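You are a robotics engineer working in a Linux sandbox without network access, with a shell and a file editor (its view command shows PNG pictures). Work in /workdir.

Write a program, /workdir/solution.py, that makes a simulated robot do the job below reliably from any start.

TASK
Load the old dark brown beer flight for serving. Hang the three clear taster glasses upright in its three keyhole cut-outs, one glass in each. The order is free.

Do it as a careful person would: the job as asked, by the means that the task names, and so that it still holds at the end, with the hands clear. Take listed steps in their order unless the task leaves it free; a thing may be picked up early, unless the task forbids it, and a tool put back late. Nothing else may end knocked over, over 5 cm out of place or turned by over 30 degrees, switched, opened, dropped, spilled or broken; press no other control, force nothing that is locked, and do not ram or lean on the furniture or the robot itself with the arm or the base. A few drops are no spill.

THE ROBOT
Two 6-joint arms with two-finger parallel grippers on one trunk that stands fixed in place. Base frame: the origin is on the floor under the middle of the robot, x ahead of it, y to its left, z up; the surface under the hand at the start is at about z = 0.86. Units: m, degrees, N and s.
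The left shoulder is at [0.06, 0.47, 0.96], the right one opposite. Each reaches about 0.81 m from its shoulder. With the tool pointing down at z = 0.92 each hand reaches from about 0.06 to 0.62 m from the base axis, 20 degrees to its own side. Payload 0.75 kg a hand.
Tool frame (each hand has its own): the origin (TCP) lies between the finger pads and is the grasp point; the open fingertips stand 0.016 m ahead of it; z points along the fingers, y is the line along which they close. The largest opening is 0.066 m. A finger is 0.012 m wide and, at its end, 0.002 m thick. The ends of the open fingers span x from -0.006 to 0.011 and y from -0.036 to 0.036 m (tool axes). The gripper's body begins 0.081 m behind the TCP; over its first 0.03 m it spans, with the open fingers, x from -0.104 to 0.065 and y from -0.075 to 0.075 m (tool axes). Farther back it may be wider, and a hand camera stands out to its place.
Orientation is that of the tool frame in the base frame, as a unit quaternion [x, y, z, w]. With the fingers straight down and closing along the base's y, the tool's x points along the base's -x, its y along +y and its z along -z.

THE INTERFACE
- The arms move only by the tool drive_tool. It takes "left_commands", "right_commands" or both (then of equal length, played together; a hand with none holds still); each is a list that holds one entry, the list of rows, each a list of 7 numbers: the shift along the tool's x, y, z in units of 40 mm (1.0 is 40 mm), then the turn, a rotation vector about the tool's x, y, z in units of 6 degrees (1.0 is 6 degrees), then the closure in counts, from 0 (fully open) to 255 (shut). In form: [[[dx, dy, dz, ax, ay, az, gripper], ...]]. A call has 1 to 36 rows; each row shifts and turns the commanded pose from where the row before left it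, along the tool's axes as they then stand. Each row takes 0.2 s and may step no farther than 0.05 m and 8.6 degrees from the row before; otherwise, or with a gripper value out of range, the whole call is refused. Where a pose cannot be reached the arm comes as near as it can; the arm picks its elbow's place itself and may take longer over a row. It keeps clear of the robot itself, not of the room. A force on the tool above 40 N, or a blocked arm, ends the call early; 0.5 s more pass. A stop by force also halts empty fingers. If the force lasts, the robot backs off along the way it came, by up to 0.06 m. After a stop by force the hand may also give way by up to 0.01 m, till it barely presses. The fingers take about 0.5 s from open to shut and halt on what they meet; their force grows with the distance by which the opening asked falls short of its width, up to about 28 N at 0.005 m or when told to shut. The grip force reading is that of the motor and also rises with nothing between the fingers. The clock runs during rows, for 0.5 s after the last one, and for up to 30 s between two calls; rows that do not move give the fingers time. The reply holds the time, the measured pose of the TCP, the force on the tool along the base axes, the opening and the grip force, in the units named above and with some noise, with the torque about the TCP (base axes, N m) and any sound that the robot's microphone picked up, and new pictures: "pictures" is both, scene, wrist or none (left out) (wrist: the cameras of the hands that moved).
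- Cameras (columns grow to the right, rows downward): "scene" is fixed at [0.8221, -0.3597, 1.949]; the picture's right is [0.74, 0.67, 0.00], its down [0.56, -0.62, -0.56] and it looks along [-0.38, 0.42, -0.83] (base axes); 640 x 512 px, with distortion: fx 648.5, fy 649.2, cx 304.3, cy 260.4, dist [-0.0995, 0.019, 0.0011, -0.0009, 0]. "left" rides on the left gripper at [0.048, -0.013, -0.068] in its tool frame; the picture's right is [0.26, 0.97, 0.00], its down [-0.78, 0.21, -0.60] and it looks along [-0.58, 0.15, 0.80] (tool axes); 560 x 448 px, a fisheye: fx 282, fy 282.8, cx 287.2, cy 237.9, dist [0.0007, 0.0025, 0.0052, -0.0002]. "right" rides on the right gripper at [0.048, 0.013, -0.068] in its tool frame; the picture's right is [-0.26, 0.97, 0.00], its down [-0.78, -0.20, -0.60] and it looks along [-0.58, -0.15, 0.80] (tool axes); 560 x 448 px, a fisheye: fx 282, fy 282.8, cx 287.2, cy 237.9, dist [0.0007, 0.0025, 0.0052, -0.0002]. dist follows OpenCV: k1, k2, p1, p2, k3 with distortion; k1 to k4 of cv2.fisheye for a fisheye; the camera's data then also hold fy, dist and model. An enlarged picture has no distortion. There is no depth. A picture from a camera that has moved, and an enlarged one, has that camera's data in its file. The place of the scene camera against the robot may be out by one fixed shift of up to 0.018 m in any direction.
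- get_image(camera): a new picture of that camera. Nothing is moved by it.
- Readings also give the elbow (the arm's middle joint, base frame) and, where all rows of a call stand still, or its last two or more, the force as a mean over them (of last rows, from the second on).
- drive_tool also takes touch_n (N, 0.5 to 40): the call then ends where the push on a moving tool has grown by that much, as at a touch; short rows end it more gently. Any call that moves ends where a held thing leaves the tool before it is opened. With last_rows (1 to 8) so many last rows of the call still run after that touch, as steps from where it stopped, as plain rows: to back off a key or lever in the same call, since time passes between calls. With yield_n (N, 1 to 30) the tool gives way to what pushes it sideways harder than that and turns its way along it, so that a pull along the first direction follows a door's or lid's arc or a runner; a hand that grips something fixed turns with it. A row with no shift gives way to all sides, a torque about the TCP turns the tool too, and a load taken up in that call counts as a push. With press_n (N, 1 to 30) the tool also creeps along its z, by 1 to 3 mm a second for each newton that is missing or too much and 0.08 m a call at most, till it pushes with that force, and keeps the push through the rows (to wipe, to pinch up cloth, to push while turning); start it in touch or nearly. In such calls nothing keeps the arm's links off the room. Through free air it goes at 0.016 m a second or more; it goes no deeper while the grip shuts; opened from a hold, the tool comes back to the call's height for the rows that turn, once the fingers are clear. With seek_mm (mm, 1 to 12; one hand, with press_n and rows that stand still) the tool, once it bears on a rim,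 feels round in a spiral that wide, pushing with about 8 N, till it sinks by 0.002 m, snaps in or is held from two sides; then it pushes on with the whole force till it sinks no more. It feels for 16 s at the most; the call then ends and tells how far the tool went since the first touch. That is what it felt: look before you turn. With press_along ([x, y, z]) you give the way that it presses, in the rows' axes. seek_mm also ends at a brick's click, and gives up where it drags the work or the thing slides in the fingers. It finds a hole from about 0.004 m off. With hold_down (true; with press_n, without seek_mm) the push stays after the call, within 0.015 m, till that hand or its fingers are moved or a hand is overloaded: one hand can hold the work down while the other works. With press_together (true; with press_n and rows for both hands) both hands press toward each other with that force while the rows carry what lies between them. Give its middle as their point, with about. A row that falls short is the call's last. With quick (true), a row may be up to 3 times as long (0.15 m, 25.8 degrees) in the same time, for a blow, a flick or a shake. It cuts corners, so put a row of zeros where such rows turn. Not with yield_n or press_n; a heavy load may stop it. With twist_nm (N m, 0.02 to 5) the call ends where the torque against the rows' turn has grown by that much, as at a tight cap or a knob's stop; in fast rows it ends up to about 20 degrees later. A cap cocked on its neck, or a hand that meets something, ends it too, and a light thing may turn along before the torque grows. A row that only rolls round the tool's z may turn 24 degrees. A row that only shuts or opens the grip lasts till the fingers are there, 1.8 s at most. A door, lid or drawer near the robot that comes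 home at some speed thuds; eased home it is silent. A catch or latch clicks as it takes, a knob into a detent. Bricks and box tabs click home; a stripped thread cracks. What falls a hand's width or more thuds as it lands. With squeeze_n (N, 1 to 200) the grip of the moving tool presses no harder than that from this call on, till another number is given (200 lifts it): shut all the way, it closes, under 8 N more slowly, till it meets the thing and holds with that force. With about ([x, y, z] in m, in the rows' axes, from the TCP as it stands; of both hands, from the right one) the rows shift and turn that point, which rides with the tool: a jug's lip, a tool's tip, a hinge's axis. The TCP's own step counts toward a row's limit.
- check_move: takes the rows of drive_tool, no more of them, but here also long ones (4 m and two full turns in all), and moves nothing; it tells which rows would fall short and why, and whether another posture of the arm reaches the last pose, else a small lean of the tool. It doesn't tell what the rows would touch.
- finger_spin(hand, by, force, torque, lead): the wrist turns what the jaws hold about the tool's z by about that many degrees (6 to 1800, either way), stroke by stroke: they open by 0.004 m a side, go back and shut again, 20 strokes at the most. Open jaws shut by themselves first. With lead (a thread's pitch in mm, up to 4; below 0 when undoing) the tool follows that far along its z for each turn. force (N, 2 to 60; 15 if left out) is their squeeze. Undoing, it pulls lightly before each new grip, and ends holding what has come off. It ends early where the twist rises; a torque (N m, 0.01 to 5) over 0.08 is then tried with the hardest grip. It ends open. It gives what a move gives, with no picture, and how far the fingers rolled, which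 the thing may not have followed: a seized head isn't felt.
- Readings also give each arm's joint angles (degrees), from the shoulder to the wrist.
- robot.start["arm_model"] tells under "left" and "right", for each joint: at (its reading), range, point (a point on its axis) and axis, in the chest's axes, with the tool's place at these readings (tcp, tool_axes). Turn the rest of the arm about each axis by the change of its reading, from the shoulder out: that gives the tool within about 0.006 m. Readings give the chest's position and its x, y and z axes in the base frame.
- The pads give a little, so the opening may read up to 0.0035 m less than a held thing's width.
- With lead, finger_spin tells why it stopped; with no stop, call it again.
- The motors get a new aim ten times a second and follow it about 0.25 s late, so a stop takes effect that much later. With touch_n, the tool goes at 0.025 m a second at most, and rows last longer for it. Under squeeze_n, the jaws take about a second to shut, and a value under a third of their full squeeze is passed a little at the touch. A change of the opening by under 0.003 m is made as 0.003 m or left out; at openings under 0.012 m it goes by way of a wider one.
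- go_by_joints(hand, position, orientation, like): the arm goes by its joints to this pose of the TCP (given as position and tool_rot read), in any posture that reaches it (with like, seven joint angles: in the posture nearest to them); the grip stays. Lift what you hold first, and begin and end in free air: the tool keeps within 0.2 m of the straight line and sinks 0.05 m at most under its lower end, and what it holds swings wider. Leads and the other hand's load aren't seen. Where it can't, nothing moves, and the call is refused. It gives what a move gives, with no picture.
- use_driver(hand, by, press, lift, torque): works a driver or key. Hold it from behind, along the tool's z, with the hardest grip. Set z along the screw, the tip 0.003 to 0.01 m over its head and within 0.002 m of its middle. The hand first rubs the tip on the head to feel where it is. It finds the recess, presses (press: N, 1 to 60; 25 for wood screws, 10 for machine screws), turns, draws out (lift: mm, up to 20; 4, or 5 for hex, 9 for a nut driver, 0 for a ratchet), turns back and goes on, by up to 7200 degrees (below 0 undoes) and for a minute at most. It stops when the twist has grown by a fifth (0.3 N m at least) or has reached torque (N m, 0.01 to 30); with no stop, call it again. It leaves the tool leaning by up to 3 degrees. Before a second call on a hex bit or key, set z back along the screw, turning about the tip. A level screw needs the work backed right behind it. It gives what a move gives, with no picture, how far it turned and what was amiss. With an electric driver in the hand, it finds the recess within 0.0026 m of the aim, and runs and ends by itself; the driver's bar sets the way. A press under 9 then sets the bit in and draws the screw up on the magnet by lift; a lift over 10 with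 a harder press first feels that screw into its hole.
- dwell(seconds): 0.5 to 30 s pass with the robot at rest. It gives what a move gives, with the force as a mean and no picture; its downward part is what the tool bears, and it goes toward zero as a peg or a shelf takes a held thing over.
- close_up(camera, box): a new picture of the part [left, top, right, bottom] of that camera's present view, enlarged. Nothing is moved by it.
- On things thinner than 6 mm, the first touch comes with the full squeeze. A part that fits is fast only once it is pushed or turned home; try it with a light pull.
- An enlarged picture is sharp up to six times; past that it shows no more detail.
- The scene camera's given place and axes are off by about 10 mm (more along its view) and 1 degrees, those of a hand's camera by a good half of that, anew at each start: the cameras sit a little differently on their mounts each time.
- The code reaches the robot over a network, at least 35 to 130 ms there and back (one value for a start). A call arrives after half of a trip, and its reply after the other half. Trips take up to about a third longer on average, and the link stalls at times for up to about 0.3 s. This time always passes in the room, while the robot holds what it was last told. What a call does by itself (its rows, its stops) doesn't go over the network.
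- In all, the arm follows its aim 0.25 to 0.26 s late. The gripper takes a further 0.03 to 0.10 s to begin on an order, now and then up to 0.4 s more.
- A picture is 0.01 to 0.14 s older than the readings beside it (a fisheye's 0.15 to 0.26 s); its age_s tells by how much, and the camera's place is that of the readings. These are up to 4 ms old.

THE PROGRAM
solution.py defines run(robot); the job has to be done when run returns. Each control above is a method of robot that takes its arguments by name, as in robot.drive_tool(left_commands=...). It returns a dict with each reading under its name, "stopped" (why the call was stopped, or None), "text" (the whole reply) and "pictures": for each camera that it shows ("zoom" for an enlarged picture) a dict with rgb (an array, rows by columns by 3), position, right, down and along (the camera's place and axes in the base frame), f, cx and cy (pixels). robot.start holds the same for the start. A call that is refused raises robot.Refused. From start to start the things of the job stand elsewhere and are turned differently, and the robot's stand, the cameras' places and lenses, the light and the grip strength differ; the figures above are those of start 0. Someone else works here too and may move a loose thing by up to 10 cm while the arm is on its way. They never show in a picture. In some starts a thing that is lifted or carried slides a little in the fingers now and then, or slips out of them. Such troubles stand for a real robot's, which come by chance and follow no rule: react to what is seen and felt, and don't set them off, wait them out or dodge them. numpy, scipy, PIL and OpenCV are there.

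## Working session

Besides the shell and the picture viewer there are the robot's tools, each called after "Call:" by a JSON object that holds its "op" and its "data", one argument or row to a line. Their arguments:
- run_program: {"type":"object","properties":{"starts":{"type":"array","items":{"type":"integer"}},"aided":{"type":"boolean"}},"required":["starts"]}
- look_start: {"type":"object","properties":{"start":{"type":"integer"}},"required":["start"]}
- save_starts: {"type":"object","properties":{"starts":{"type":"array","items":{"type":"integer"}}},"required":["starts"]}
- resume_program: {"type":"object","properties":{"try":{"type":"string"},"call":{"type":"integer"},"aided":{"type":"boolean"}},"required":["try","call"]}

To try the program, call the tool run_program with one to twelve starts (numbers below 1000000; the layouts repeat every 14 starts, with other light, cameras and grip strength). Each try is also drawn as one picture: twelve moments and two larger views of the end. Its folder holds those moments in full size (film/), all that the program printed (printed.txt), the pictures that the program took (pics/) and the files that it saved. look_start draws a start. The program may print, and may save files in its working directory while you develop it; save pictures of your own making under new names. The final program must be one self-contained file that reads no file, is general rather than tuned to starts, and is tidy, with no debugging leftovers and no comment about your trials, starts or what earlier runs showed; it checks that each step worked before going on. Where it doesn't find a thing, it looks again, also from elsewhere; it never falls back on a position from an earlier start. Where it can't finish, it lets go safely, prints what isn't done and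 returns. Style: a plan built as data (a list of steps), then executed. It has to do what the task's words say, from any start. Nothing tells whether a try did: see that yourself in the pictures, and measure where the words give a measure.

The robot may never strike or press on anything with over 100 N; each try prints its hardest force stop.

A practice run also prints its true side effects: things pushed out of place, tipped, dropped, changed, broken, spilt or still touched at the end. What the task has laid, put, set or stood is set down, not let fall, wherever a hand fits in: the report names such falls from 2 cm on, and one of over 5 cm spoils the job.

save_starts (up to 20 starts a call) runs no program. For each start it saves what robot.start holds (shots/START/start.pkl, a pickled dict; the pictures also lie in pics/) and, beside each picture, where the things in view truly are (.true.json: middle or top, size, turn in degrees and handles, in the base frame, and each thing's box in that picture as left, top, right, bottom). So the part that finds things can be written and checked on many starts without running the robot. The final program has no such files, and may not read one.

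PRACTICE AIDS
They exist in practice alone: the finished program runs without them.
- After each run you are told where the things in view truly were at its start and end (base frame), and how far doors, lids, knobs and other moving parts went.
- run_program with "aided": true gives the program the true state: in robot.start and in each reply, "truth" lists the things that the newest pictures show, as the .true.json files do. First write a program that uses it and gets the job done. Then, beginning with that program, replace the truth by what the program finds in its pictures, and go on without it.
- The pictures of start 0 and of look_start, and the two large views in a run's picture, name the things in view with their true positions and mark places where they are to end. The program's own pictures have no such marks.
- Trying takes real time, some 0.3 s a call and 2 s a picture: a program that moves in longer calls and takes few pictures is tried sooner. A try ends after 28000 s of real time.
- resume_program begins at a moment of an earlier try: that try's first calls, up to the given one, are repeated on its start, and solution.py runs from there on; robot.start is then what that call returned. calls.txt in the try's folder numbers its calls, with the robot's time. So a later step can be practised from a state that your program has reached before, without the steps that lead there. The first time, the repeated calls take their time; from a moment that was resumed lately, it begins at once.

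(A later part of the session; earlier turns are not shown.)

Call:
{"op": "run_program", "data": {
  "starts": [0,1,2,3],
  "aided": true
}}

```text
start 0: the program ran to its end; ended at 207 s after 164 calls; force stops 0; side effects: none; picture: runs/010_start0/film.png
truly, at the start (base frame, m): taster glass middle [0.443, 0.336, 0.913], turned 38.0 degrees; old beer flight first keyhole top [0.602, 0.19, 0.906], turned -90.0 degrees; taster glass middle [0.394, 0.067, 0.913], turned 132.0 degrees; old beer flight second keyhole top [0.602, 0.1, 0.906], turned -90.0 degrees; taster glass middle [0.457, -0.13, 0.913], turned -159.0 degrees; old beer flight third keyhole top [0.601, 0.01, 0.906], turned -90.0 degrees; grimy carriage bolt middle [0.577, 0.234, 0.917], turned -90.0 degrees; small-headed carriage bolt middle [0.575, -0.033, 0.917], turned -90.0 degrees; old beer flight middle [0.633, 0.1, 0.959], turned -90.0 degrees; grimy carriage bolt middle [0.693, 0.233, 0.917], turned -90.0 degrees; top tool drawer middle [0.452, 0.069, 0.713], slid to 0.0 (shut 0.0, open 0.36)
truly, at the end (base frame, m): taster glass middle [0.457, -0.13, 0.913], turned -159.0 degrees; old beer flight first keyhole top [0.602, 0.192, 0.906], turned -90.0 degrees; taster glass middle [0.601, 0.101, 0.96], turned 154.0 degrees; old beer flight second keyhole top [0.601, 0.101, 0.906], turned -90.0 degrees; taster glass middle [0.599, 0.011, 0.962], turned 21.0 degrees; old beer flight third keyhole top [0.6, 0.012, 0.906], turned -90.0 degrees; oak flight board middle [0.63, -0.4, 0.975], turned -90.0 degrees; grimy carriage bolt middle [0.577, 0.236, 0.917], turned -90.0 degrees; assembly cradle middle [0.63, -0.4, 0.912], turned -90.0 degrees; new carriage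 bolt middle [0.59, -0.575, 0.868], turned -90.0 degrees; new carriage bolt middle [0.59, -0.609, 0.868], turned -90.0 degrees; new carriage bolt middle [0.59, -0.643, 0.868], turned -90.0 degrees; top supply drawer middle [0.452, -0.549, 0.713], slid to 0.0 (shut 0.0, open 0.36); new carriage bolt middle [0.59, -0.677, 0.868], turned -90.0 degrees; grimy carriage bolt middle [0.692, 0.234, 0.917], turned -90.0 degrees
truly, parts that move: top tool drawer slides from 0 (shut) to 360 (open) mm: 0 at the start, 0 to 0 on the way, 0 at the end; top supply drawer slides from 0 (shut) to 360 (open) mm: 0 at the start, 0 to 0 on the way, 0 at the end; work light button slides from 0 (shut) to 2 (open) mm: -0 at the start, -0 to -0 on the way, -0 at the end; first toolbox latch turns from 0 (shut) to 80 (open) degrees: -0 at the start, -0 to -0 on the way, -0 at the end; second toolbox latch turns from 0 (shut) to 80 (open) degrees: -0 at the start, -0 to -0 on the way, -0 at the end; toolbox handle turns from 0 (shut) to 90 (open) degrees: -0 at the start, -0 to -0 on the way, -0 at the end; toolbox lid turns from 0 (shut) to 100 (open) degrees: -0 at the start, -0 to -0 on the way, -0 at the end
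.
  #153 t=185.3 survey/find_flight Flight s=0.73 d=[ 0.2 -4.5  2.7] tilt=[-0. -0.]
  #154 t=185.3 survey/find_glasses Glass s=0.56 d=[  7.3 -14.2  27.2] tilt=[ 0.2 -0.1] E=[ -8.5  14.7 -20.3] true=[0.601, 0.101, 0.96] 5
  #155 t=185.3 survey/find_glasses Glass s=0.60 d=[ 0.  -1.8  3.3] tilt=[ 0.4 -0.2] E=[-1.6  3.   2.8] true=[0.457, -0.13, 0.913] 0
PLAN 0.0s [600. 104. 969.] shift [-26.  -10.6  -5.7] mounts [array([-7. ,  4.3,  6.2]), array([-0.3, -1.4, -0.1])]
     fetch left [ 454. -126.  860.] -42 30
     hang left 0 -12 30
STEP fetch left #155
Looking again, because the left arm cannot reach that far.
  #156 t=185.3 survey/find_flight Flight s=0.72 d=[ 0.4 -4.7  3.1] tilt=[0. 0.]
  #157 t=185.3 survey/find_glasses Glass s=0.54 d=[  7.1 -13.2  25.4] tilt=[-0.1 -0.1] E=[ -9.   15.7 -22.1] true=[0.601, 0.101, 0.96] 5
  #158 t=185.3 survey/find_glasses Glass s=0.59 d=[-0.1 -2.1  3.7] tilt=[ 0.5 -0.1] E=[-1.7  2.8  3.2] true=[0.457, -0.13, 0.913] 0
PLAN 0.0s [600. 103. 969.] shift [-26.  -10.6  -5.7] mounts [array([-7. ,  4.3,  6.2]), array([-0.3, -1.4, -0.1])]
     fetch left [ 454. -126.  860.] -42 30
     hang left 0 -12 30
STEP fetch left #158
Looking again, because the left arm cannot reach that far.
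  #159 t=185.3 survey/find_flight Flight s=0.72 d=[ 0.3 -4.7  3.2] tilt=[0.1 0.1]
  #160 t=185.3 survey/find_glasses Glass s=0.56 d=[  7.6 -14.1  27.5] tilt=[ 0.1 -0.3] E=[ -8.4  14.6 -20. ] true=[0.601, 0.101, 0.96] 5
  #161 t=185.3 survey/find_glasses Glass s=0.60 d=[-0.1 -1.8  3.1] tilt=[ 0.4 -0.2] E=[-1.7  3.1  2.6] true=[0.457, -0.13, 0.913] 0
PLAN 0.0s [600. 103. 969.] shift [-26.  -10.6  -5.7] mounts [array([-7. ,  4.3,  6.2]), array([-0.3, -1.4, -0.1])]
     fetch left [ 454. -126.  860.] -42 30
     hang left 0 -12 30
STEP fetch left #161
Looking again, because the left arm cannot reach that far.
  #162 t=185.3 survey/find_flight Flight s=0.73 d=[ 0.2 -4.4  2.5] tilt=[ 0. -0.]
  #163 t=185.3 survey/find_glasses Glass s=0.57 d=[  8.  -16.2  31.1] tilt=[ 0.2 -0.1] E=[ -7.9  12.7 -16.4] true=[0.601, 0.101, 0.96] 5
  #164 t=185.3 survey/find_glasses Glass s=0.60 d=[-0.3 -2.1  3.5] tilt=[ 0.5 -0.1] E=[-1.8  2.8  3. ] true=[0.457, -0.13, 0.913] 0
PLAN 0.0s [600. 104. 969.] shift [-26.  -10.6  -5.7] mounts [array([-7. ,  4.3,  6.2]), array([-0.3, -1.4, -0.1])]
     fetch left [ 454. -126.  860.] -42 30
     hang left 0 -12 30
STEP fetch left #164
Looking again, because the left arm cannot reach that far.
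Not done: 1 of the three keyholes got no glass.

start 1: the program ran to its end; ended at 684 s after 493 calls; force stops 0; side effects: none; picture: runs/010_start1/film.png
truly, at the start (base frame, m): taster glass middle [0.35, 0.194, 0.913], turned -177.0 degrees; old beer flight first keyhole top [0.552, 0.24, 0.906], turned -90.0 degrees; taster glass middle [0.414, -0.008, 0.913], turned 177.0 degrees; old beer flight second keyhole top [0.552, 0.15, 0.906], turned -90.0 degrees; taster glass middle [0.406, -0.144, 0.913], turned -101.0 degrees; old beer flight third keyhole top [0.551, 0.06, 0.906], turned -90.0 degrees; grimy carriage bolt middle [0.527, 0.284, 0.917], turned -90.0 degrees; small-headed carriage bolt middle [0.525, 0.017, 0.917], turned -90.0 degrees; old beer flight middle [0.583, 0.15, 0.959], turned -90.0 degrees; grimy carriage bolt middle [0.643, 0.283, 0.917], turned -90.0 degrees; top tool drawer middle [0.402, 0.119, 0.713], slid to 0.0 (shut 0.0, open 0.36); grimy carriage bolt middle [0.641, 0.025, 0.917], turned -90.0 degrees; oak flight board middle [0.58, -0.35, 0.975], turned -90.0 degrees
truly, at the end (base frame, m): taster glass middle [0.55, 0.238, 0.964], turned -167.0 degrees; old beer flight first keyhole top [0.55, 0.237, 0.906], turned -89.0 degrees; taster glass middle [0.551, 0.147, 0.963], turned -116.0 degrees; old beer flight second keyhole top [0.551, 0.147, 0.906], turned -89.0 degrees; taster glass middle [0.551, 0.057, 0.961], turned -54.0 degrees; old beer flight third keyhole top [0.552, 0.057, 0.906], turned -89.0 degrees; grimy carriage bolt middle [0.525, 0.281, 0.917], turned -89.0 degrees; oak flight board middle [0.58, -0.35, 0.975], turned -90.0 degrees; new carriage bolt middle [0.54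, -0.525, 0.868], turned -90.0 degrees; assembly cradle middle [0.58, -0.35, 0.912], turned -90.0 degrees; new carriage bolt middle [0.54, -0.559, 0.868], turned -90.0 degrees; new carriage bolt middle [0.54, -0.593, 0.868], turned -90.0 degrees; new carriage bolt middle [0.54, -0.627, 0.868], turned -90.0 degrees; grimy carriage bolt middle [0.64, 0.281, 0.917], turned -89.0 degrees; old beer flight middle [0.582, 0.148, 0.959], turned -89.0 degrees
truly, parts that move: top tool drawer slides from 0 (shut) to 360 (open) mm: 0 at the start, 0 to 0 on the way, 0 at the end; top supply drawer slides from 0 (shut) to 360 (open) mm: 0 at the start, 0 to 0 on the way, 0 at the end; work light button slides from 0 (shut) to 2 (open) mm: -0 at the start, -0 to -0 on the way, -0 at the end; second toolbox latch turns from 0 (shut) to 80 (open) degrees: -0 at the start, -0 to -0 on the way, -0 at the end; first toolbox latch turns from 0 (shut) to 80 (open) degrees: -0 at the start, -0 to -0 on the way, -0 at the end; toolbox handle turns from 0 (shut) to 90 (open) degrees: -0 at the start, -0 to -0 on the way, -0 at the end
0.1 -0.1] w=0.0602 J=[-60.3, 35.2, 73.0] F=[-10.5, 7.6, -2.8]
  #471 t=648.1 check_load/see_load Glass s=0.60 d=[ 0.7 -0.6  0.3] tilt=[0.9 0.2] E=[ 5.8 -3.8  1.8] true=[0.438, 0.26, 1.04] 2 w=[0.0602, 0.066]
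  #471 t=648.1 hang/see_flight Flight s=0.46 d=[ -7.6 -23.6   5. ] tilt=[0.  1.8] E=[ 3.2 -2.8  5. ] true=[0.583, 0.148] -89.0
     move left calls=1 miss=[ 1.  -1.1 -2.1] w=0.0596 J=[-61.7, 33.8, 75.8] F=[-10.0, 8.8, -2.2]
  #473 t=651.0 check_load/see_load Glass s=0.60 d=[0.1 2.  1.2] tilt=[-0.   0.8] E=[ 5.7 -3.5  2.1] true=[0.461, 0.236, 1.037] 2 w=[0.0596, 0.066]
  #473 t=651.0 hang/see_flight Flight s=0.41 d=[-0.5 -2.1 -0.3] tilt=[0.2 2. ] E=[ 2.7 -5.   4.7] true=[0.583, 0.148] -89.0
     move left calls=2 miss=[-0.  -0.9 -0.4] w=0.0596 J=[-53.3, 27.1, 64.3] F=[-13.3, 8.6, -4.2]
  #477 t=657.8 check_load/see_load Glass s=0.64 d=[-0.7  1.7 -0.5] tilt=[-0.5  1.9] E=[ 2.7 -3.4  0.3] true=[0.546, 0.238, 1.03] 2 w=[0.0596, 0.066]
     move left calls=1 miss=[ 0.5  0.2 -0.3] w=0.0596 J=[-64.0, 23.8, 76.2] F=[0.7, -2.2, 5.7]
  #479 t=660.6 hang/see_load Glass s=0.63 d=[ 0.7  1.  -0.4] tilt=[-0.9  1.5] E=[ 3.4 -3.2  0.4] true=[0.547, 0.237, 0.992] 1 w=[0.0596, 0.066]
     move left calls=1 miss=[0.9 1.2 7.3] w=0.0596 J=[-76.4, 21.7, 89.4] F=[3.3, -2.3, 8.7]
  #481 t=664.0 hang/see_load Glass s=0.60 d=[ 0.5 -0.   0.1] tilt=[-1.2  2.3] E=[ 3.9 -3.6  0.5] true=[0.548, 0.237, 0.966] 2 w=[0.0596, 0.066]
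     move left calls=1 miss=[0.5 1.2 7.9] w=0.0595 J=[-75.8, 21.5, 88.8] F=[-0.8, 5.0, 11.4]
  #483 t=666.1 hang/see_load Glass s=0.63 d=[1.7 0.3 0.4] tilt=[-1.8  1.6] E=[ 4.2 -4.1  1.4] true=[0.548, 0.237, 0.964] 3 w=[0.0595, 0.066]
     move left calls=1 miss=[0.1 0.3 6.9] w=0.0592 J=[-74.9, 21.6, 88.1] F=[-2.2, 5.1, 13.7]
  #485 t=667.9 hang/see_load Glass s=0.61 d=[3.3 2.3 2.3] tilt=[-2.3  0.6] E=[ 3.9 -3.3  1.3] true=[0.549, 0.237, 0.963] 3 w=[0.0592, 0.066]
     move left calls=1 miss=[ 0.7 -0.3  0.9] w=0.066 J=[-74.8, 21.6, 89.6] F=[-3.0, 3.2, 7.3]
     move left calls=1 miss=[-2.3 -1.3 -1.2] w=0.066 J=[-79.7, 24.2, 96.6] F=[14.3, -7.9, -2.2]
  #489 t=674.0 let_go/see_glass Glass s=0.55 d=[ 7.8  6.7 11.5] tilt=[-5.8 -0.1] E=[ 3.6 -2.4  0.8] true=[0.55, 0.238, 0.964] 7
  #492 t=679.6 hang/see_flight Flight s=0.58 d=[ 2.5 10.8 -3.9] tilt=[0.2 0.9] E=[6.2 5.8 0.8] true=[0.582, 0.148] -89.0
  #492 t=679.6 g/hang Glass s=0.73 d=[ 5.3 -0.2  4.1] tilt=[-4.9  0.8] E=[ 1.7  4.6 -2.1] true=[0.55, 0.238, 0.964] 7
Done: a glass hangs in each of the three keyholes.

start 2: the program ran to its end; ended at 277 s after 184 calls; force stops 0; side effects: none; picture: runs/010_start2/film.png
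truly, at the start (base frame, m): taster glass middle [0.418, 0.3, 0.913], turned 177.0 degrees; old beer flight first keyhole top [0.552, 0.14, 0.906], turned -90.0 degrees; taster glass middle [0.284, 0.005, 0.913], turned 82.0 degrees; old beer flight second keyhole top [0.552, 0.05, 0.906], turned -90.0 degrees; taster glass middle [0.403, -0.218, 0.913], turned -111.0 degrees; old beer flight third keyhole top [0.551, -0.04, 0.906], turned -90.0 degrees; grimy carriage bolt middle [0.527, 0.185, 0.917], turned -90.0 degrees; small-headed carriage bolt middle [0.525, -0.083, 0.917], turned -90.0 degrees; old beer flight middle [0.583, 0.05, 0.959], turned -90.0 degrees; grimy carriage bolt middle [0.643, 0.183, 0.917], turned -90.0 degrees; grimy carriage bolt middle [0.641, -0.075, 0.917], turned -90.0 degrees
truly, at the end (base frame, m): taster glass middle [0.551, 0.139, 0.96], turned -178.0 degrees; old beer flight first keyhole top [0.552, 0.14, 0.906], turned -90.0 degrees; taster glass middle [0.552, 0.049, 0.963], turned 114.0 degrees; old beer flight second keyhole top [0.552, 0.049, 0.906], turned -90.0 degrees; taster glass middle [0.552, -0.041, 0.963], turned -86.0 degrees; old beer flight third keyhole top [0.552, -0.041, 0.906], turned -90.0 degrees; work light button middle [0.46, 0.368, 1.153], slid to -0.0 (shut 0.0, open 0.002); oak flight board middle [0.58, -0.45, 0.975], turned -90.0 degrees; assembly cradle middle [0.58, -0.45, 0.912], turned -90.0 degrees; grimy carriage bolt middle [0.526, 0.184, 0.917], turned -90.0 degrees; new carriage bolt middle [0.54, -0.625, 0.868], turned -90.0 degrees; new carriage bolt middle [0.54, -0.659, 0.868], turned -90.0 degrees; new carriage bolt middle [0.54, -0.693, 0.868], turned -90.0 degrees; small-headed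 carriage bolt middle [0.526, -0.084, 0.917], turned -90.0 degrees; grimy carriage bolt middle [0.642, 0.183, 0.917], turned -90.0 degrees; new carriage bolt middle [0.54, -0.727, 0.868], turned -90.0 degrees
truly, parts that move: top tool drawer slides from 0 (shut) to 360 (open) mm: 0 at the start, 0 to 0 on the way, 0 at the end; top supply drawer slides from 0 (shut) to 360 (open) mm: 0 at the start, 0 to 0 on the way, 0 at the end; first toolbox latch turns from 0 (shut) to 80 (open) degrees: -0 at the start, -0 to -0 on the way, -0 at the end; second toolbox latch turns from 0 (shut) to 80 (open) degrees: -0 at the start, -0 to -0 on the way, -0 at the end; toolbox handle turns from 0 (shut) to 90 (open) degrees: -0 at the start, -0 to -0 on the way, -0 at the end; work light button slides from 0 (shut) to 2 (open) mm: -0 at the start, -0 to -0 on the way, -0 at the end; toolbox lid turns from 0 (shut) to 100 (open) degrees: -0 at the start, -0 to -0 on the way, -0 at the end; computer power button slides from 0 (shut) to 2 (open) mm: -0 at the start, -0 to -0 on the way, -0 at the end
=233.0 check_load/see_load Glass s=0.52 d=[ 0.1 -2.4 -1. ] tilt=[0.1 1.7] E=[-3.4 -4.5  0.5] true=[0.34, 0.328, 1.047] 2 w=[0.0602, 0.066]
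STEP hang left #158
  #160 t=236.6 check_load/see_load Glass s=0.46 d=[-0.7  0.   1. ] tilt=[ 1.6 -0.3] E=[-3.3 -4.9  0.1] true=[0.412, 0.143, 1.052] 1 w=[0.0602, 0.066]
  #161 t=236.6 hang/see_flight Flight s=0.62 d=[ 0.7 -0.  -1.1] tilt=[-0.1  0. ] E=[-1.6 -0.4 -1.1] true=[0.583, 0.05] -90.0
     move left calls=1 miss=[0.8 0.1 1.9] w=0.0602 J=[-64.3, 41.2, 81.3] F=[-7.7, 9.3, -1.9]
  #163 t=239.7 check_load/see_load Glass s=0.43 d=[-1.8  3.6  1.2] tilt=[ 2.3 -0.8] E=[-3.4 -1.6  0.5] true=[0.434, 0.143, 1.044] 0 w=[0.0602, 0.066]
  #163 t=239.7 hang/see_flight Flight s=0.36 d=[-5.6 -6.1 -0.7] tilt=[0.4 0.9] E=[-7.9 -6.4 -0.7] true=[0.583, 0.05] -90.0
     move left calls=1 miss=[-0.2 -0.5  0. ] w=0.0602 J=[-69.6, 36.9, 86.2] F=[-10.7, 12.0, -3.1]
  #165 t=242.8 check_load/see_load Glass s=0.48 d=[ 1.  -4.4  0.5] tilt=[0.2 2. ] E=[-2.7 -5.2  0.5] true=[0.463, 0.136, 1.036] 3 w=[0.0602, 0.066]
  #165 t=242.8 hang/see_flight Flight s=0.29 d=[1.9 0.2 0.4] tilt=[0.5 1. ] E=[-6.  -6.2 -0.2] true=[0.583, 0.05] -90.0
     move left calls=4 miss=[ 0.1 -0.1 -0.8] w=0.0602 J=[-61.8, 30.2, 73.5] F=[13.5, -13.9, -3.0]
  #171 t=252.1 check_load/see_load Glass s=0.53 d=[-0.2  3.5 -1.8] tilt=[-0.6  0.3] E=[-3.4 -2.5  0. ] true=[0.548, 0.14, 1.025] 2 w=[0.0602, 0.066]
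     move left calls=2 miss=[-0.5 -0.1 -1.8] w=0.0602 J=[-70.7, 27.6, 84.0] F=[-13.7, 10.9, -1.6]
  #174 t=256.3 hang/see_load Glass s=0.53 d=[ 1.1  0.6 -0.3] tilt=[-0.7  1.2] E=[-2.8 -1.9 -0.5] true=[0.548, 0.137, 0.988] 1 w=[0.0602, 0.066]
     move left calls=1 miss=[2.9 3.  3.3] w=0.0602 J=[-79.5, 26.9, 94.1] F=[1.2, -0.2, 7.7]
  #176 t=259.7 hang/see_load Glass s=0.50 d=[-3.6  0.2 -0.1] tilt=[1.2 1. ] E=[-4.5 -2.2 -1.2] true=[0.551, 0.139, 0.96] 1 w=[0.0602, 0.066]
     move left calls=1 miss=[-0.4 -0.5 -0.3] w=0.066 J=[-79.1, 26.8, 93.7] F=[1.6, -3.4, 5.8]
     move left calls=1 miss=[-0.8  2.3  1.3] w=0.066 J=[-84.5, 29.8, 101.6] F=[15.0, -12.9, -3.6]
  #180 t=267.2 let_go/see_glass Glass s=0.51 d=[ 0.7 -1.  -0.9] tilt=[0.6 0.7] E=[-2.9 -3.4 -2.2] true=[0.551, 0.139, 0.96] 2
  #183 t=272.8 hang/see_flight Flight s=0.55 d=[ 0.7 -1.4  5.1] tilt=[-0.1  1.4] E=[-5.3 -7.6  4.8] true=[0.583, 0.05] -90.0
  #183 t=272.8 g/hang Glass s=0.83 d=[ 2.4 -0.9  1.5] tilt=[-2.4  2.5] E=[-4.2 -6.8  2.5] true=[0.551, 0.139, 0.96] 2
Done: a glass hangs in each of the three keyholes.

start 3: the program ran to its end; ended at 292 s after 195 calls; force stops 0; side effects: none; picture: runs/010_start3/film.png
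truly, at the start (base frame, m): taster glass middle [0.447, 0.275, 0.913], turned -80.0 degrees; taster glass middle [0.346, -0.038, 0.913], turned -55.0 degrees; taster glass middle [0.424, -0.195, 0.913], turned -130.0 degrees; old beer flight third keyhole top [0.601, 0.01, 0.906], turned -90.0 degrees; small-headed carriage bolt middle [0.575, -0.033, 0.917], turned -90.0 degrees; work light button middle [0.51, 0.418, 1.153], slid to -0.0 (shut 0.0, open 0.002); old beer flight middle [0.633, 0.1, 0.959], turned -90.0 degrees
truly, at the end (base frame, m): taster glass middle [0.596, 0.19, 0.964], turned -21.0 degrees; old beer flight first keyhole top [0.597, 0.19, 0.906], turned -89.0 degrees; taster glass middle [0.599, 0.099, 0.96], turned -76.0 degrees; old beer flight second keyhole top [0.598, 0.099, 0.906], turned -89.0 degrees; taster glass middle [0.599, 0.009, 0.962], turned -132.0 degrees; old beer flight third keyhole top [0.6, 0.009, 0.906], turned -89.0 degrees; work light button middle [0.51, 0.418, 1.153], slid to -0.0 (shut 0.0, open 0.002); oak flight board middle [0.63, -0.4, 0.975], turned -90.0 degrees; grimy carriage bolt middle [0.571, 0.233, 0.917], turned -89.0 degrees; assembly cradle middle [0.63, -0.4, 0.912], turned -90.0 degrees; new carriage bolt middle [0.59, -0.575, 0.868], turned -90.0 degrees; new carriage bolt middle [0.59, -0.609, 0.868], turned -90.0 degrees; new carriage bolt middle [0.59, -0.643, 0.868], turned -90.0 degrees; top supply drawer middle [0.452, -0.549, 0.713], slid to 0.0 (shut 0.0, open 0.36); new carriage bolt middle [0.59, -0.677, 0.868], turned -90.0 degrees; grimy carriage bolt middle [0.686, 0.234, 0.917], turned -89.0 degrees
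truly, parts that move: work light button slides from 0 (shut) to 2 (open) mm: -0 at the start, -0 to -0 on the way, -0 at the end; top supply drawer slides from 0 (shut) to 360 (open) mm: 0 at the start, 0 to 0 on the way, 0 at the end; top tool drawer slides from 0 (shut) to 360 (open) mm: 0 at the start, 0 to 0 on the way, 0 at the end; first toolbox latch turns from 0 (shut) to 80 (open) degrees: -0 at the start, -0 to -0 on the way, -0 at the end; second toolbox latch turns from 0 (shut) to 80 (open) degrees: -0 at the start, -0 to -0 on the way, -0 at the end; toolbox handle turns from 0 (shut) to 90 (open) degrees: -0 at the start, -0 to -0 on the way, -0 at the end; toolbox lid turns from 0 (shut) to 100 (open) degrees: -0 at the start, -0 to -0 on the way, -0 at the end
 -1.9 -0.8] w=0.0602 J=[-61.4, 40.7, 75.9] F=[-12.3, 10.9, -4.2]
  #172 t=252.9 check_load/see_load Glass s=0.52 d=[-0.2 -1.4  0.5] tilt=[0.9 0.8] E=[ 3.3  4.7 -3.9] true=[0.477, 0.186, 1.045] 3 w=[0.0602, 0.0659]
  #172 t=252.9 hang/see_flight Flight s=0.44 d=[-1.7 -1.1 -3.7] tilt=[1.3 3.1] E=[ 0.4  4.9 -3.7] true=[0.632, 0.101] -90.0
     move left calls=1 miss=[ 0.   0.1 -1.4] w=0.0602 J=[-59.2, 34.5, 74.6] F=[-13.3, 9.7, -4.5]
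  #174 t=256.1 check_load/see_load Glass s=0.52 d=[-1.4  0.3  0.7] tilt=[1.7 3.2] E=[ 1.2  4.7 -2.9] true=[0.513, 0.192, 1.033] 0 w=[0.0602, 0.0659]
  #174 t=256.1 hang/see_flight Flight s=0.40 d=[ 2.  -1.2  2.9] tilt=[0.9 3.3] E=[ 2.4  3.6 -0.8] true=[0.632, 0.101] -90.0
     move left calls=3 miss=[ 0.4 -0.4  0.4] w=0.0602 J=[-50.6, 30.9, 62.1] F=[4.3, -3.3, -9.2]
  #179 t=264.1 check_load/see_load Glass s=0.66 d=[-0.8  1.4  0.1] tilt=[1.2 2.8] E=[ 2.1  5.  -1.9] true=[0.599, 0.193, 1.026] 0 w=[0.0602, 0.0659]
     move left calls=1 miss=[ 1.   0.8 -1.1] w=0.0602 J=[-61.5, 26.8, 74.9] F=[1.8, -2.3, 5.3]
  #181 t=267.3 hang/see_load Glass s=0.60 d=[ 0.   0.2 -0.1] tilt=[1.  3.7] E=[ 2.9  5.5 -1.6] true=[0.599, 0.191, 0.986] 1 w=[0.0602, 0.0659]
     move left calls=1 miss=[3.3 3.  8.6] w=0.0602 J=[-72.8, 24.9, 87.1] F=[2.7, 0.2, 9.1]
  #183 t=270.9 hang/see_load Glass s=0.54 d=[-4.1 -1.4  0.4] tilt=[2.2 4.7] E=[ 2.4  5.6 -1.4] true=[0.6, 0.19, 0.962] 1 w=[0.0602, 0.0659]
     move left calls=1 miss=[ 3.7  2.8 10.2] w=0.06 J=[-82.1, 25.6, 95.8] F=[4.0, 2.0, 10.6]
  #185 t=273.2 hang/see_load Glass s=0.59 d=[-3.8  1.  -0.3] tilt=[1.1 3.6] E=[ 2.3  6.3 -2.4] true=[0.6, 0.19, 0.962] 1 w=[0.06, 0.0659]
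     move left calls=1 miss=[ 3.3  3.  11.2] w=0.06 J=[-86.5, 25.8, 99.9] F=[10.2, -0.6, 13.9]
  #187 t=275.5 hang/see_load Glass s=0.57 d=[-3.8  0.5  0.4] tilt=[1.3 3.4] E=[ 2.7  6.7 -2.8] true=[0.6, 0.19, 0.962] 0 w=[0.06, 0.0659]
     move left calls=1 miss=[-0.3 -0.1  1.1] w=0.0659 J=[-88.2, 25.8, 102.8] F=[2.2, 2.8, 9.1]
     move left calls=1 miss=[-2.9 -6.3  1.2] w=0.0659 J=[-92.8, 28.2, 109.4] F=[11.6, -7.8, -6.0]
  #191 t=282.0 let_go/see_glass Glass s=0.60 d=[ 9.7  9.9 10.6] tilt=[-7.4 -0.3] E=[ 5.7  9.5 -3.6] true=[0.596, 0.19, 0.964] 12
  #194 t=288.1 hang/see_flight Flight s=0.59 d=[-5.9 -2.6 -1.6] tilt=[1.  3.1] E=[-0.4  2.5 -2.3] true=[0.629, 0.1] -89.0
  #194 t=288.1 g/hang Glass s=0.75 d=[ 8.9 -0.8  5. ] tilt=[-8.3  2.4] E=[-2.9 -0.3 -8.1] true=[0.596, 0.19, 0.964] 12
Done: a glass hangs in each of the three keyholes.
```

```bash
cd /workdir; for i in 0 1 2 3; do echo == $i; grep -B3 "Looking again" runs/010_start$i/printed.txt | cut -c1-210 | head -50; done; grep -h LINE runs/010_start*/printed.txt | cut -c1-250 | sort | uniq | head
```

```text
== 0
  #130 t=185.3 survey/find_glasses Glass s=0.56 d=[  7.6 -14.4  28.1] tilt=[ 0.1 -0.2] E=[ -8.3  14.3 -19.4] true=[0.601, 0.101, 0.96] 5
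  #131 t=185.3 survey/find_glasses Glass s=0.60 d=[ 1.3 -3.8  8.2] tilt=[ 0.4 -0.1] E=[-0.3  1.1  7.7] true=[0.457, -0.13, 0.913] 0
STEP fetch left #131
Looking again, because the left arm cannot reach that far.
--
     fetch left [ 454. -126.  860.] -42 30
     hang left 0 -12 30
STEP fetch left #134
Looking again, because the left arm cannot reach that far.
--
     fetch left [ 454. -126.  860.] -42 30
     hang left 0 -12 30
STEP fetch left #137
Looking again, because the left arm cannot reach that far.
--
     fetch left [ 454. -126.  860.] -42 30
     hang left 0 -12 30
STEP fetch left #140
Looking again, because the left arm cannot reach that far.
--
     fetch left [ 454. -126.  860.] -42 30
     hang left 0 -12 30
STEP fetch left #143
Looking again, because the left arm cannot reach that far.
--
     fetch left [ 454. -126.  860.] -42 30
     hang left 0 -12 30
STEP fetch left #146
Looking again, because the left arm cannot reach that far.
--
     fetch left [ 454. -126.  860.] -42 30
     hang left 0 -12 30
STEP fetch left #149
Looking again, because the left arm cannot reach that far.
--
     fetch left [ 454. -126.  860.] -42 30
     hang left 0 -12 30
STEP fetch left #152
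Looking again, because the left arm cannot reach that far.
--
     fetch left [ 454. -126.  860.] -42 30
     hang left 0 -12 30
STEP fetch left #155
Looking again, because the left arm cannot reach that far.
--
     fetch left [ 454. -126.  860.] -42 30
     hang left 0 -12 30
STEP fetch left #158
Looking again, because the left arm cannot reach that far.
--
== 1
  #17 t=27.4 fetch/see_glass Glass s=0.72 d=[ -0.8 -23.   -3.7] tilt=[-0.1  0.6] E=[ 6.3  0.1 -4.2] true=[0.35, 0.194, 0.913] 0
     move left calls=1 miss=[-0.5 -0.1  0.5] w=0.066 J=[-34.0, 31.2, 47.5] F=[0.1, 0.5, 6.5]
  #19 t=30.2 fetch/see_glass Glass s=0.65 d=[24.8 55.  -1.3] tilt=[ 0.8 -0.2] E=[ 6.  -0.7 -5.5] true=[0.376, 0.249, 0.913] 0
Looking again, because the glass is not where it was.
--
  #50 t=68.1 fetch/see_load Glass s=0.58 d=[-0.5  0.4 -0.3] tilt=[1.  2.4] E=[ 2.5 -5.2  1.3] true=[0.377, 0.249, 0.913] 0 w=[0.0598, 0.066]
  #52 t=69.9 check_load/see_load Glass s=0.58 d=[0.  1.3 0.1] tilt=[1.6 2.3] E=[ 3.8 -4.4  1.8] true=[0.375, 0.25, 0.923] 1 w=[0.0598, 0.066]
  #54 t=72.5 check_load/see_load Glass s=0.60 d=[ 14.9   1.4 -23.4] tilt=[-8.4  2.4] E=[ 4.6 -6.2  1.1] true=[0.38, 0.25, 0.916] 9 w=[0.0618, 0.066]
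Looking again, because the glass has slid in the fingers.
--
  #92 t=127.1 check_load/see_load Glass s=0.57 d=[-0.4  0.1  0.7] tilt=[2.4 0.8] E=[ 3.1 -5.6  2.3] true=[0.413, -0.008, 0.922] 0 w=[0.0589, 0.066]
  #94 t=129.1 check_load/see_load Glass s=0.54 d=[ 0.4  0.3 -0.1] tilt=[0.7 2.3] E=[ 2.2 -4.3  1.3] true=[0.412, -0.01, 0.938] 1 w=[0.0589, 0.066]
  #96 t=132.8 check_load/see_load Glass s=0.43 d=[ 17.8  -6.3 -17.6] tilt=[-8.7  6.4] E=[ 9.1 -4.9  0.9] true=[0.351, 0.029, 1.034] 10 w=[0.0607, 0.066]
Looking again, because the glass has slid in the fingers.
--
     move left calls=1 miss=[1.  0.4 1.2] w=0.066 J=[-112.9, 24.9, 127.7] F=[2.0, -0.5, 6.4]
     move left calls=1 miss=[-0.3 -1.9  1.4] w=0.066 J=[-108.0, 28.4, 126.0] F=[7.9, -11.3, -5.2]
  #111 t=156.8 let_go/see_glass Glass s=0.54 d=[-22.9  15.7   3.7] tilt=[2.  1.3] E=[ 4.  -3.5  1.6] true=[0.337, 0.131, 0.913] 1
Looking again, because the glass is not where it was.
--
  #140 t=200.1 fetch/see_glass Glass s=0.50 d=[-1.2  1.2  0.3] tilt=[1.9 0.7] E=[ 1.6 -3.2  0.7] true=[0.406, -0.144, 0.913] 0
  #142 t=202.2 fetch/see_load Glass s=0.51 d=[-0.2 -0.6  0.3] tilt=[2.  0.6] E=[ 1.5 -3.9  1. ] true=[0.406, -0.144, 0.913] 0 w=[0.0604, 0.066]
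  #144 t=204.0 check_load/see_load Glass s=0.49 d=[ 1.1 -0.5  0.4] tilt=[1.9 0.6] E=[ 2.4 -3.5  1.4] true=[0.405, -0.144, 0.922] 0 w=[0.0604, 0.066]
Looking again, because the left arm stopped: it fell short.
--
     move left calls=1 miss=[ 0.6 -0.   9. ] w=0.0593 J=[-75.3, 28.5, 90.6] F=[-2.1, 3.0, 11.9]
  #270 t=374.2 hang/see_load Glass s=0.59 d=[0.3 0.5 0.2] tilt=[-1.6  2.4] E=[ 4.1 -4.7  1.4] true=[0.552, 0.149, 0.962] 2 w=[0.0593, 0.066]
  #271 LINE left hand out of reach, approached as far as the arm can: row 1 (row 1: the arm can't take that pose from this posture; short by 0.0 m and 3.0 degrees)
Looking again, because the left arm stopped: it fell short.
--
     move left calls=1 miss=[1.2 1.4 8.8] w=0.0602 J=[-78.2, 29.4, 92.8] F=[4.1, -2.5, 13.1]
  #354 t=489.4 hang/see_load Glass s=0.58 d=[-2.4  1.  -0.1] tilt=[0.1 2.1] E=[ 2.8 -4.7  1.4] true=[0.552, 0.149, 0.962] 1 w=[0.0602, 0.066]
  #355 LINE left hand out of reach, approached as far as the arm can: row 1 (row 1: the arm can't take that pose from this posture; short by 0.0 m and 3.0 degrees)
Looking again, because the left arm stopped: it fell short.
== 2
== 3
  #271 LINE left hand out of reach, approached as far as the arm can: row 1 (row 1: the arm can't take that pose from this posture; short by 0.0 m and 3.0 degrees)
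  #355 LINE left hand out of reach, approached as far as the arm can: row 1 (row 1: the arm can't take that pose from this posture; short by 0.0 m and 3.0 degrees)
```

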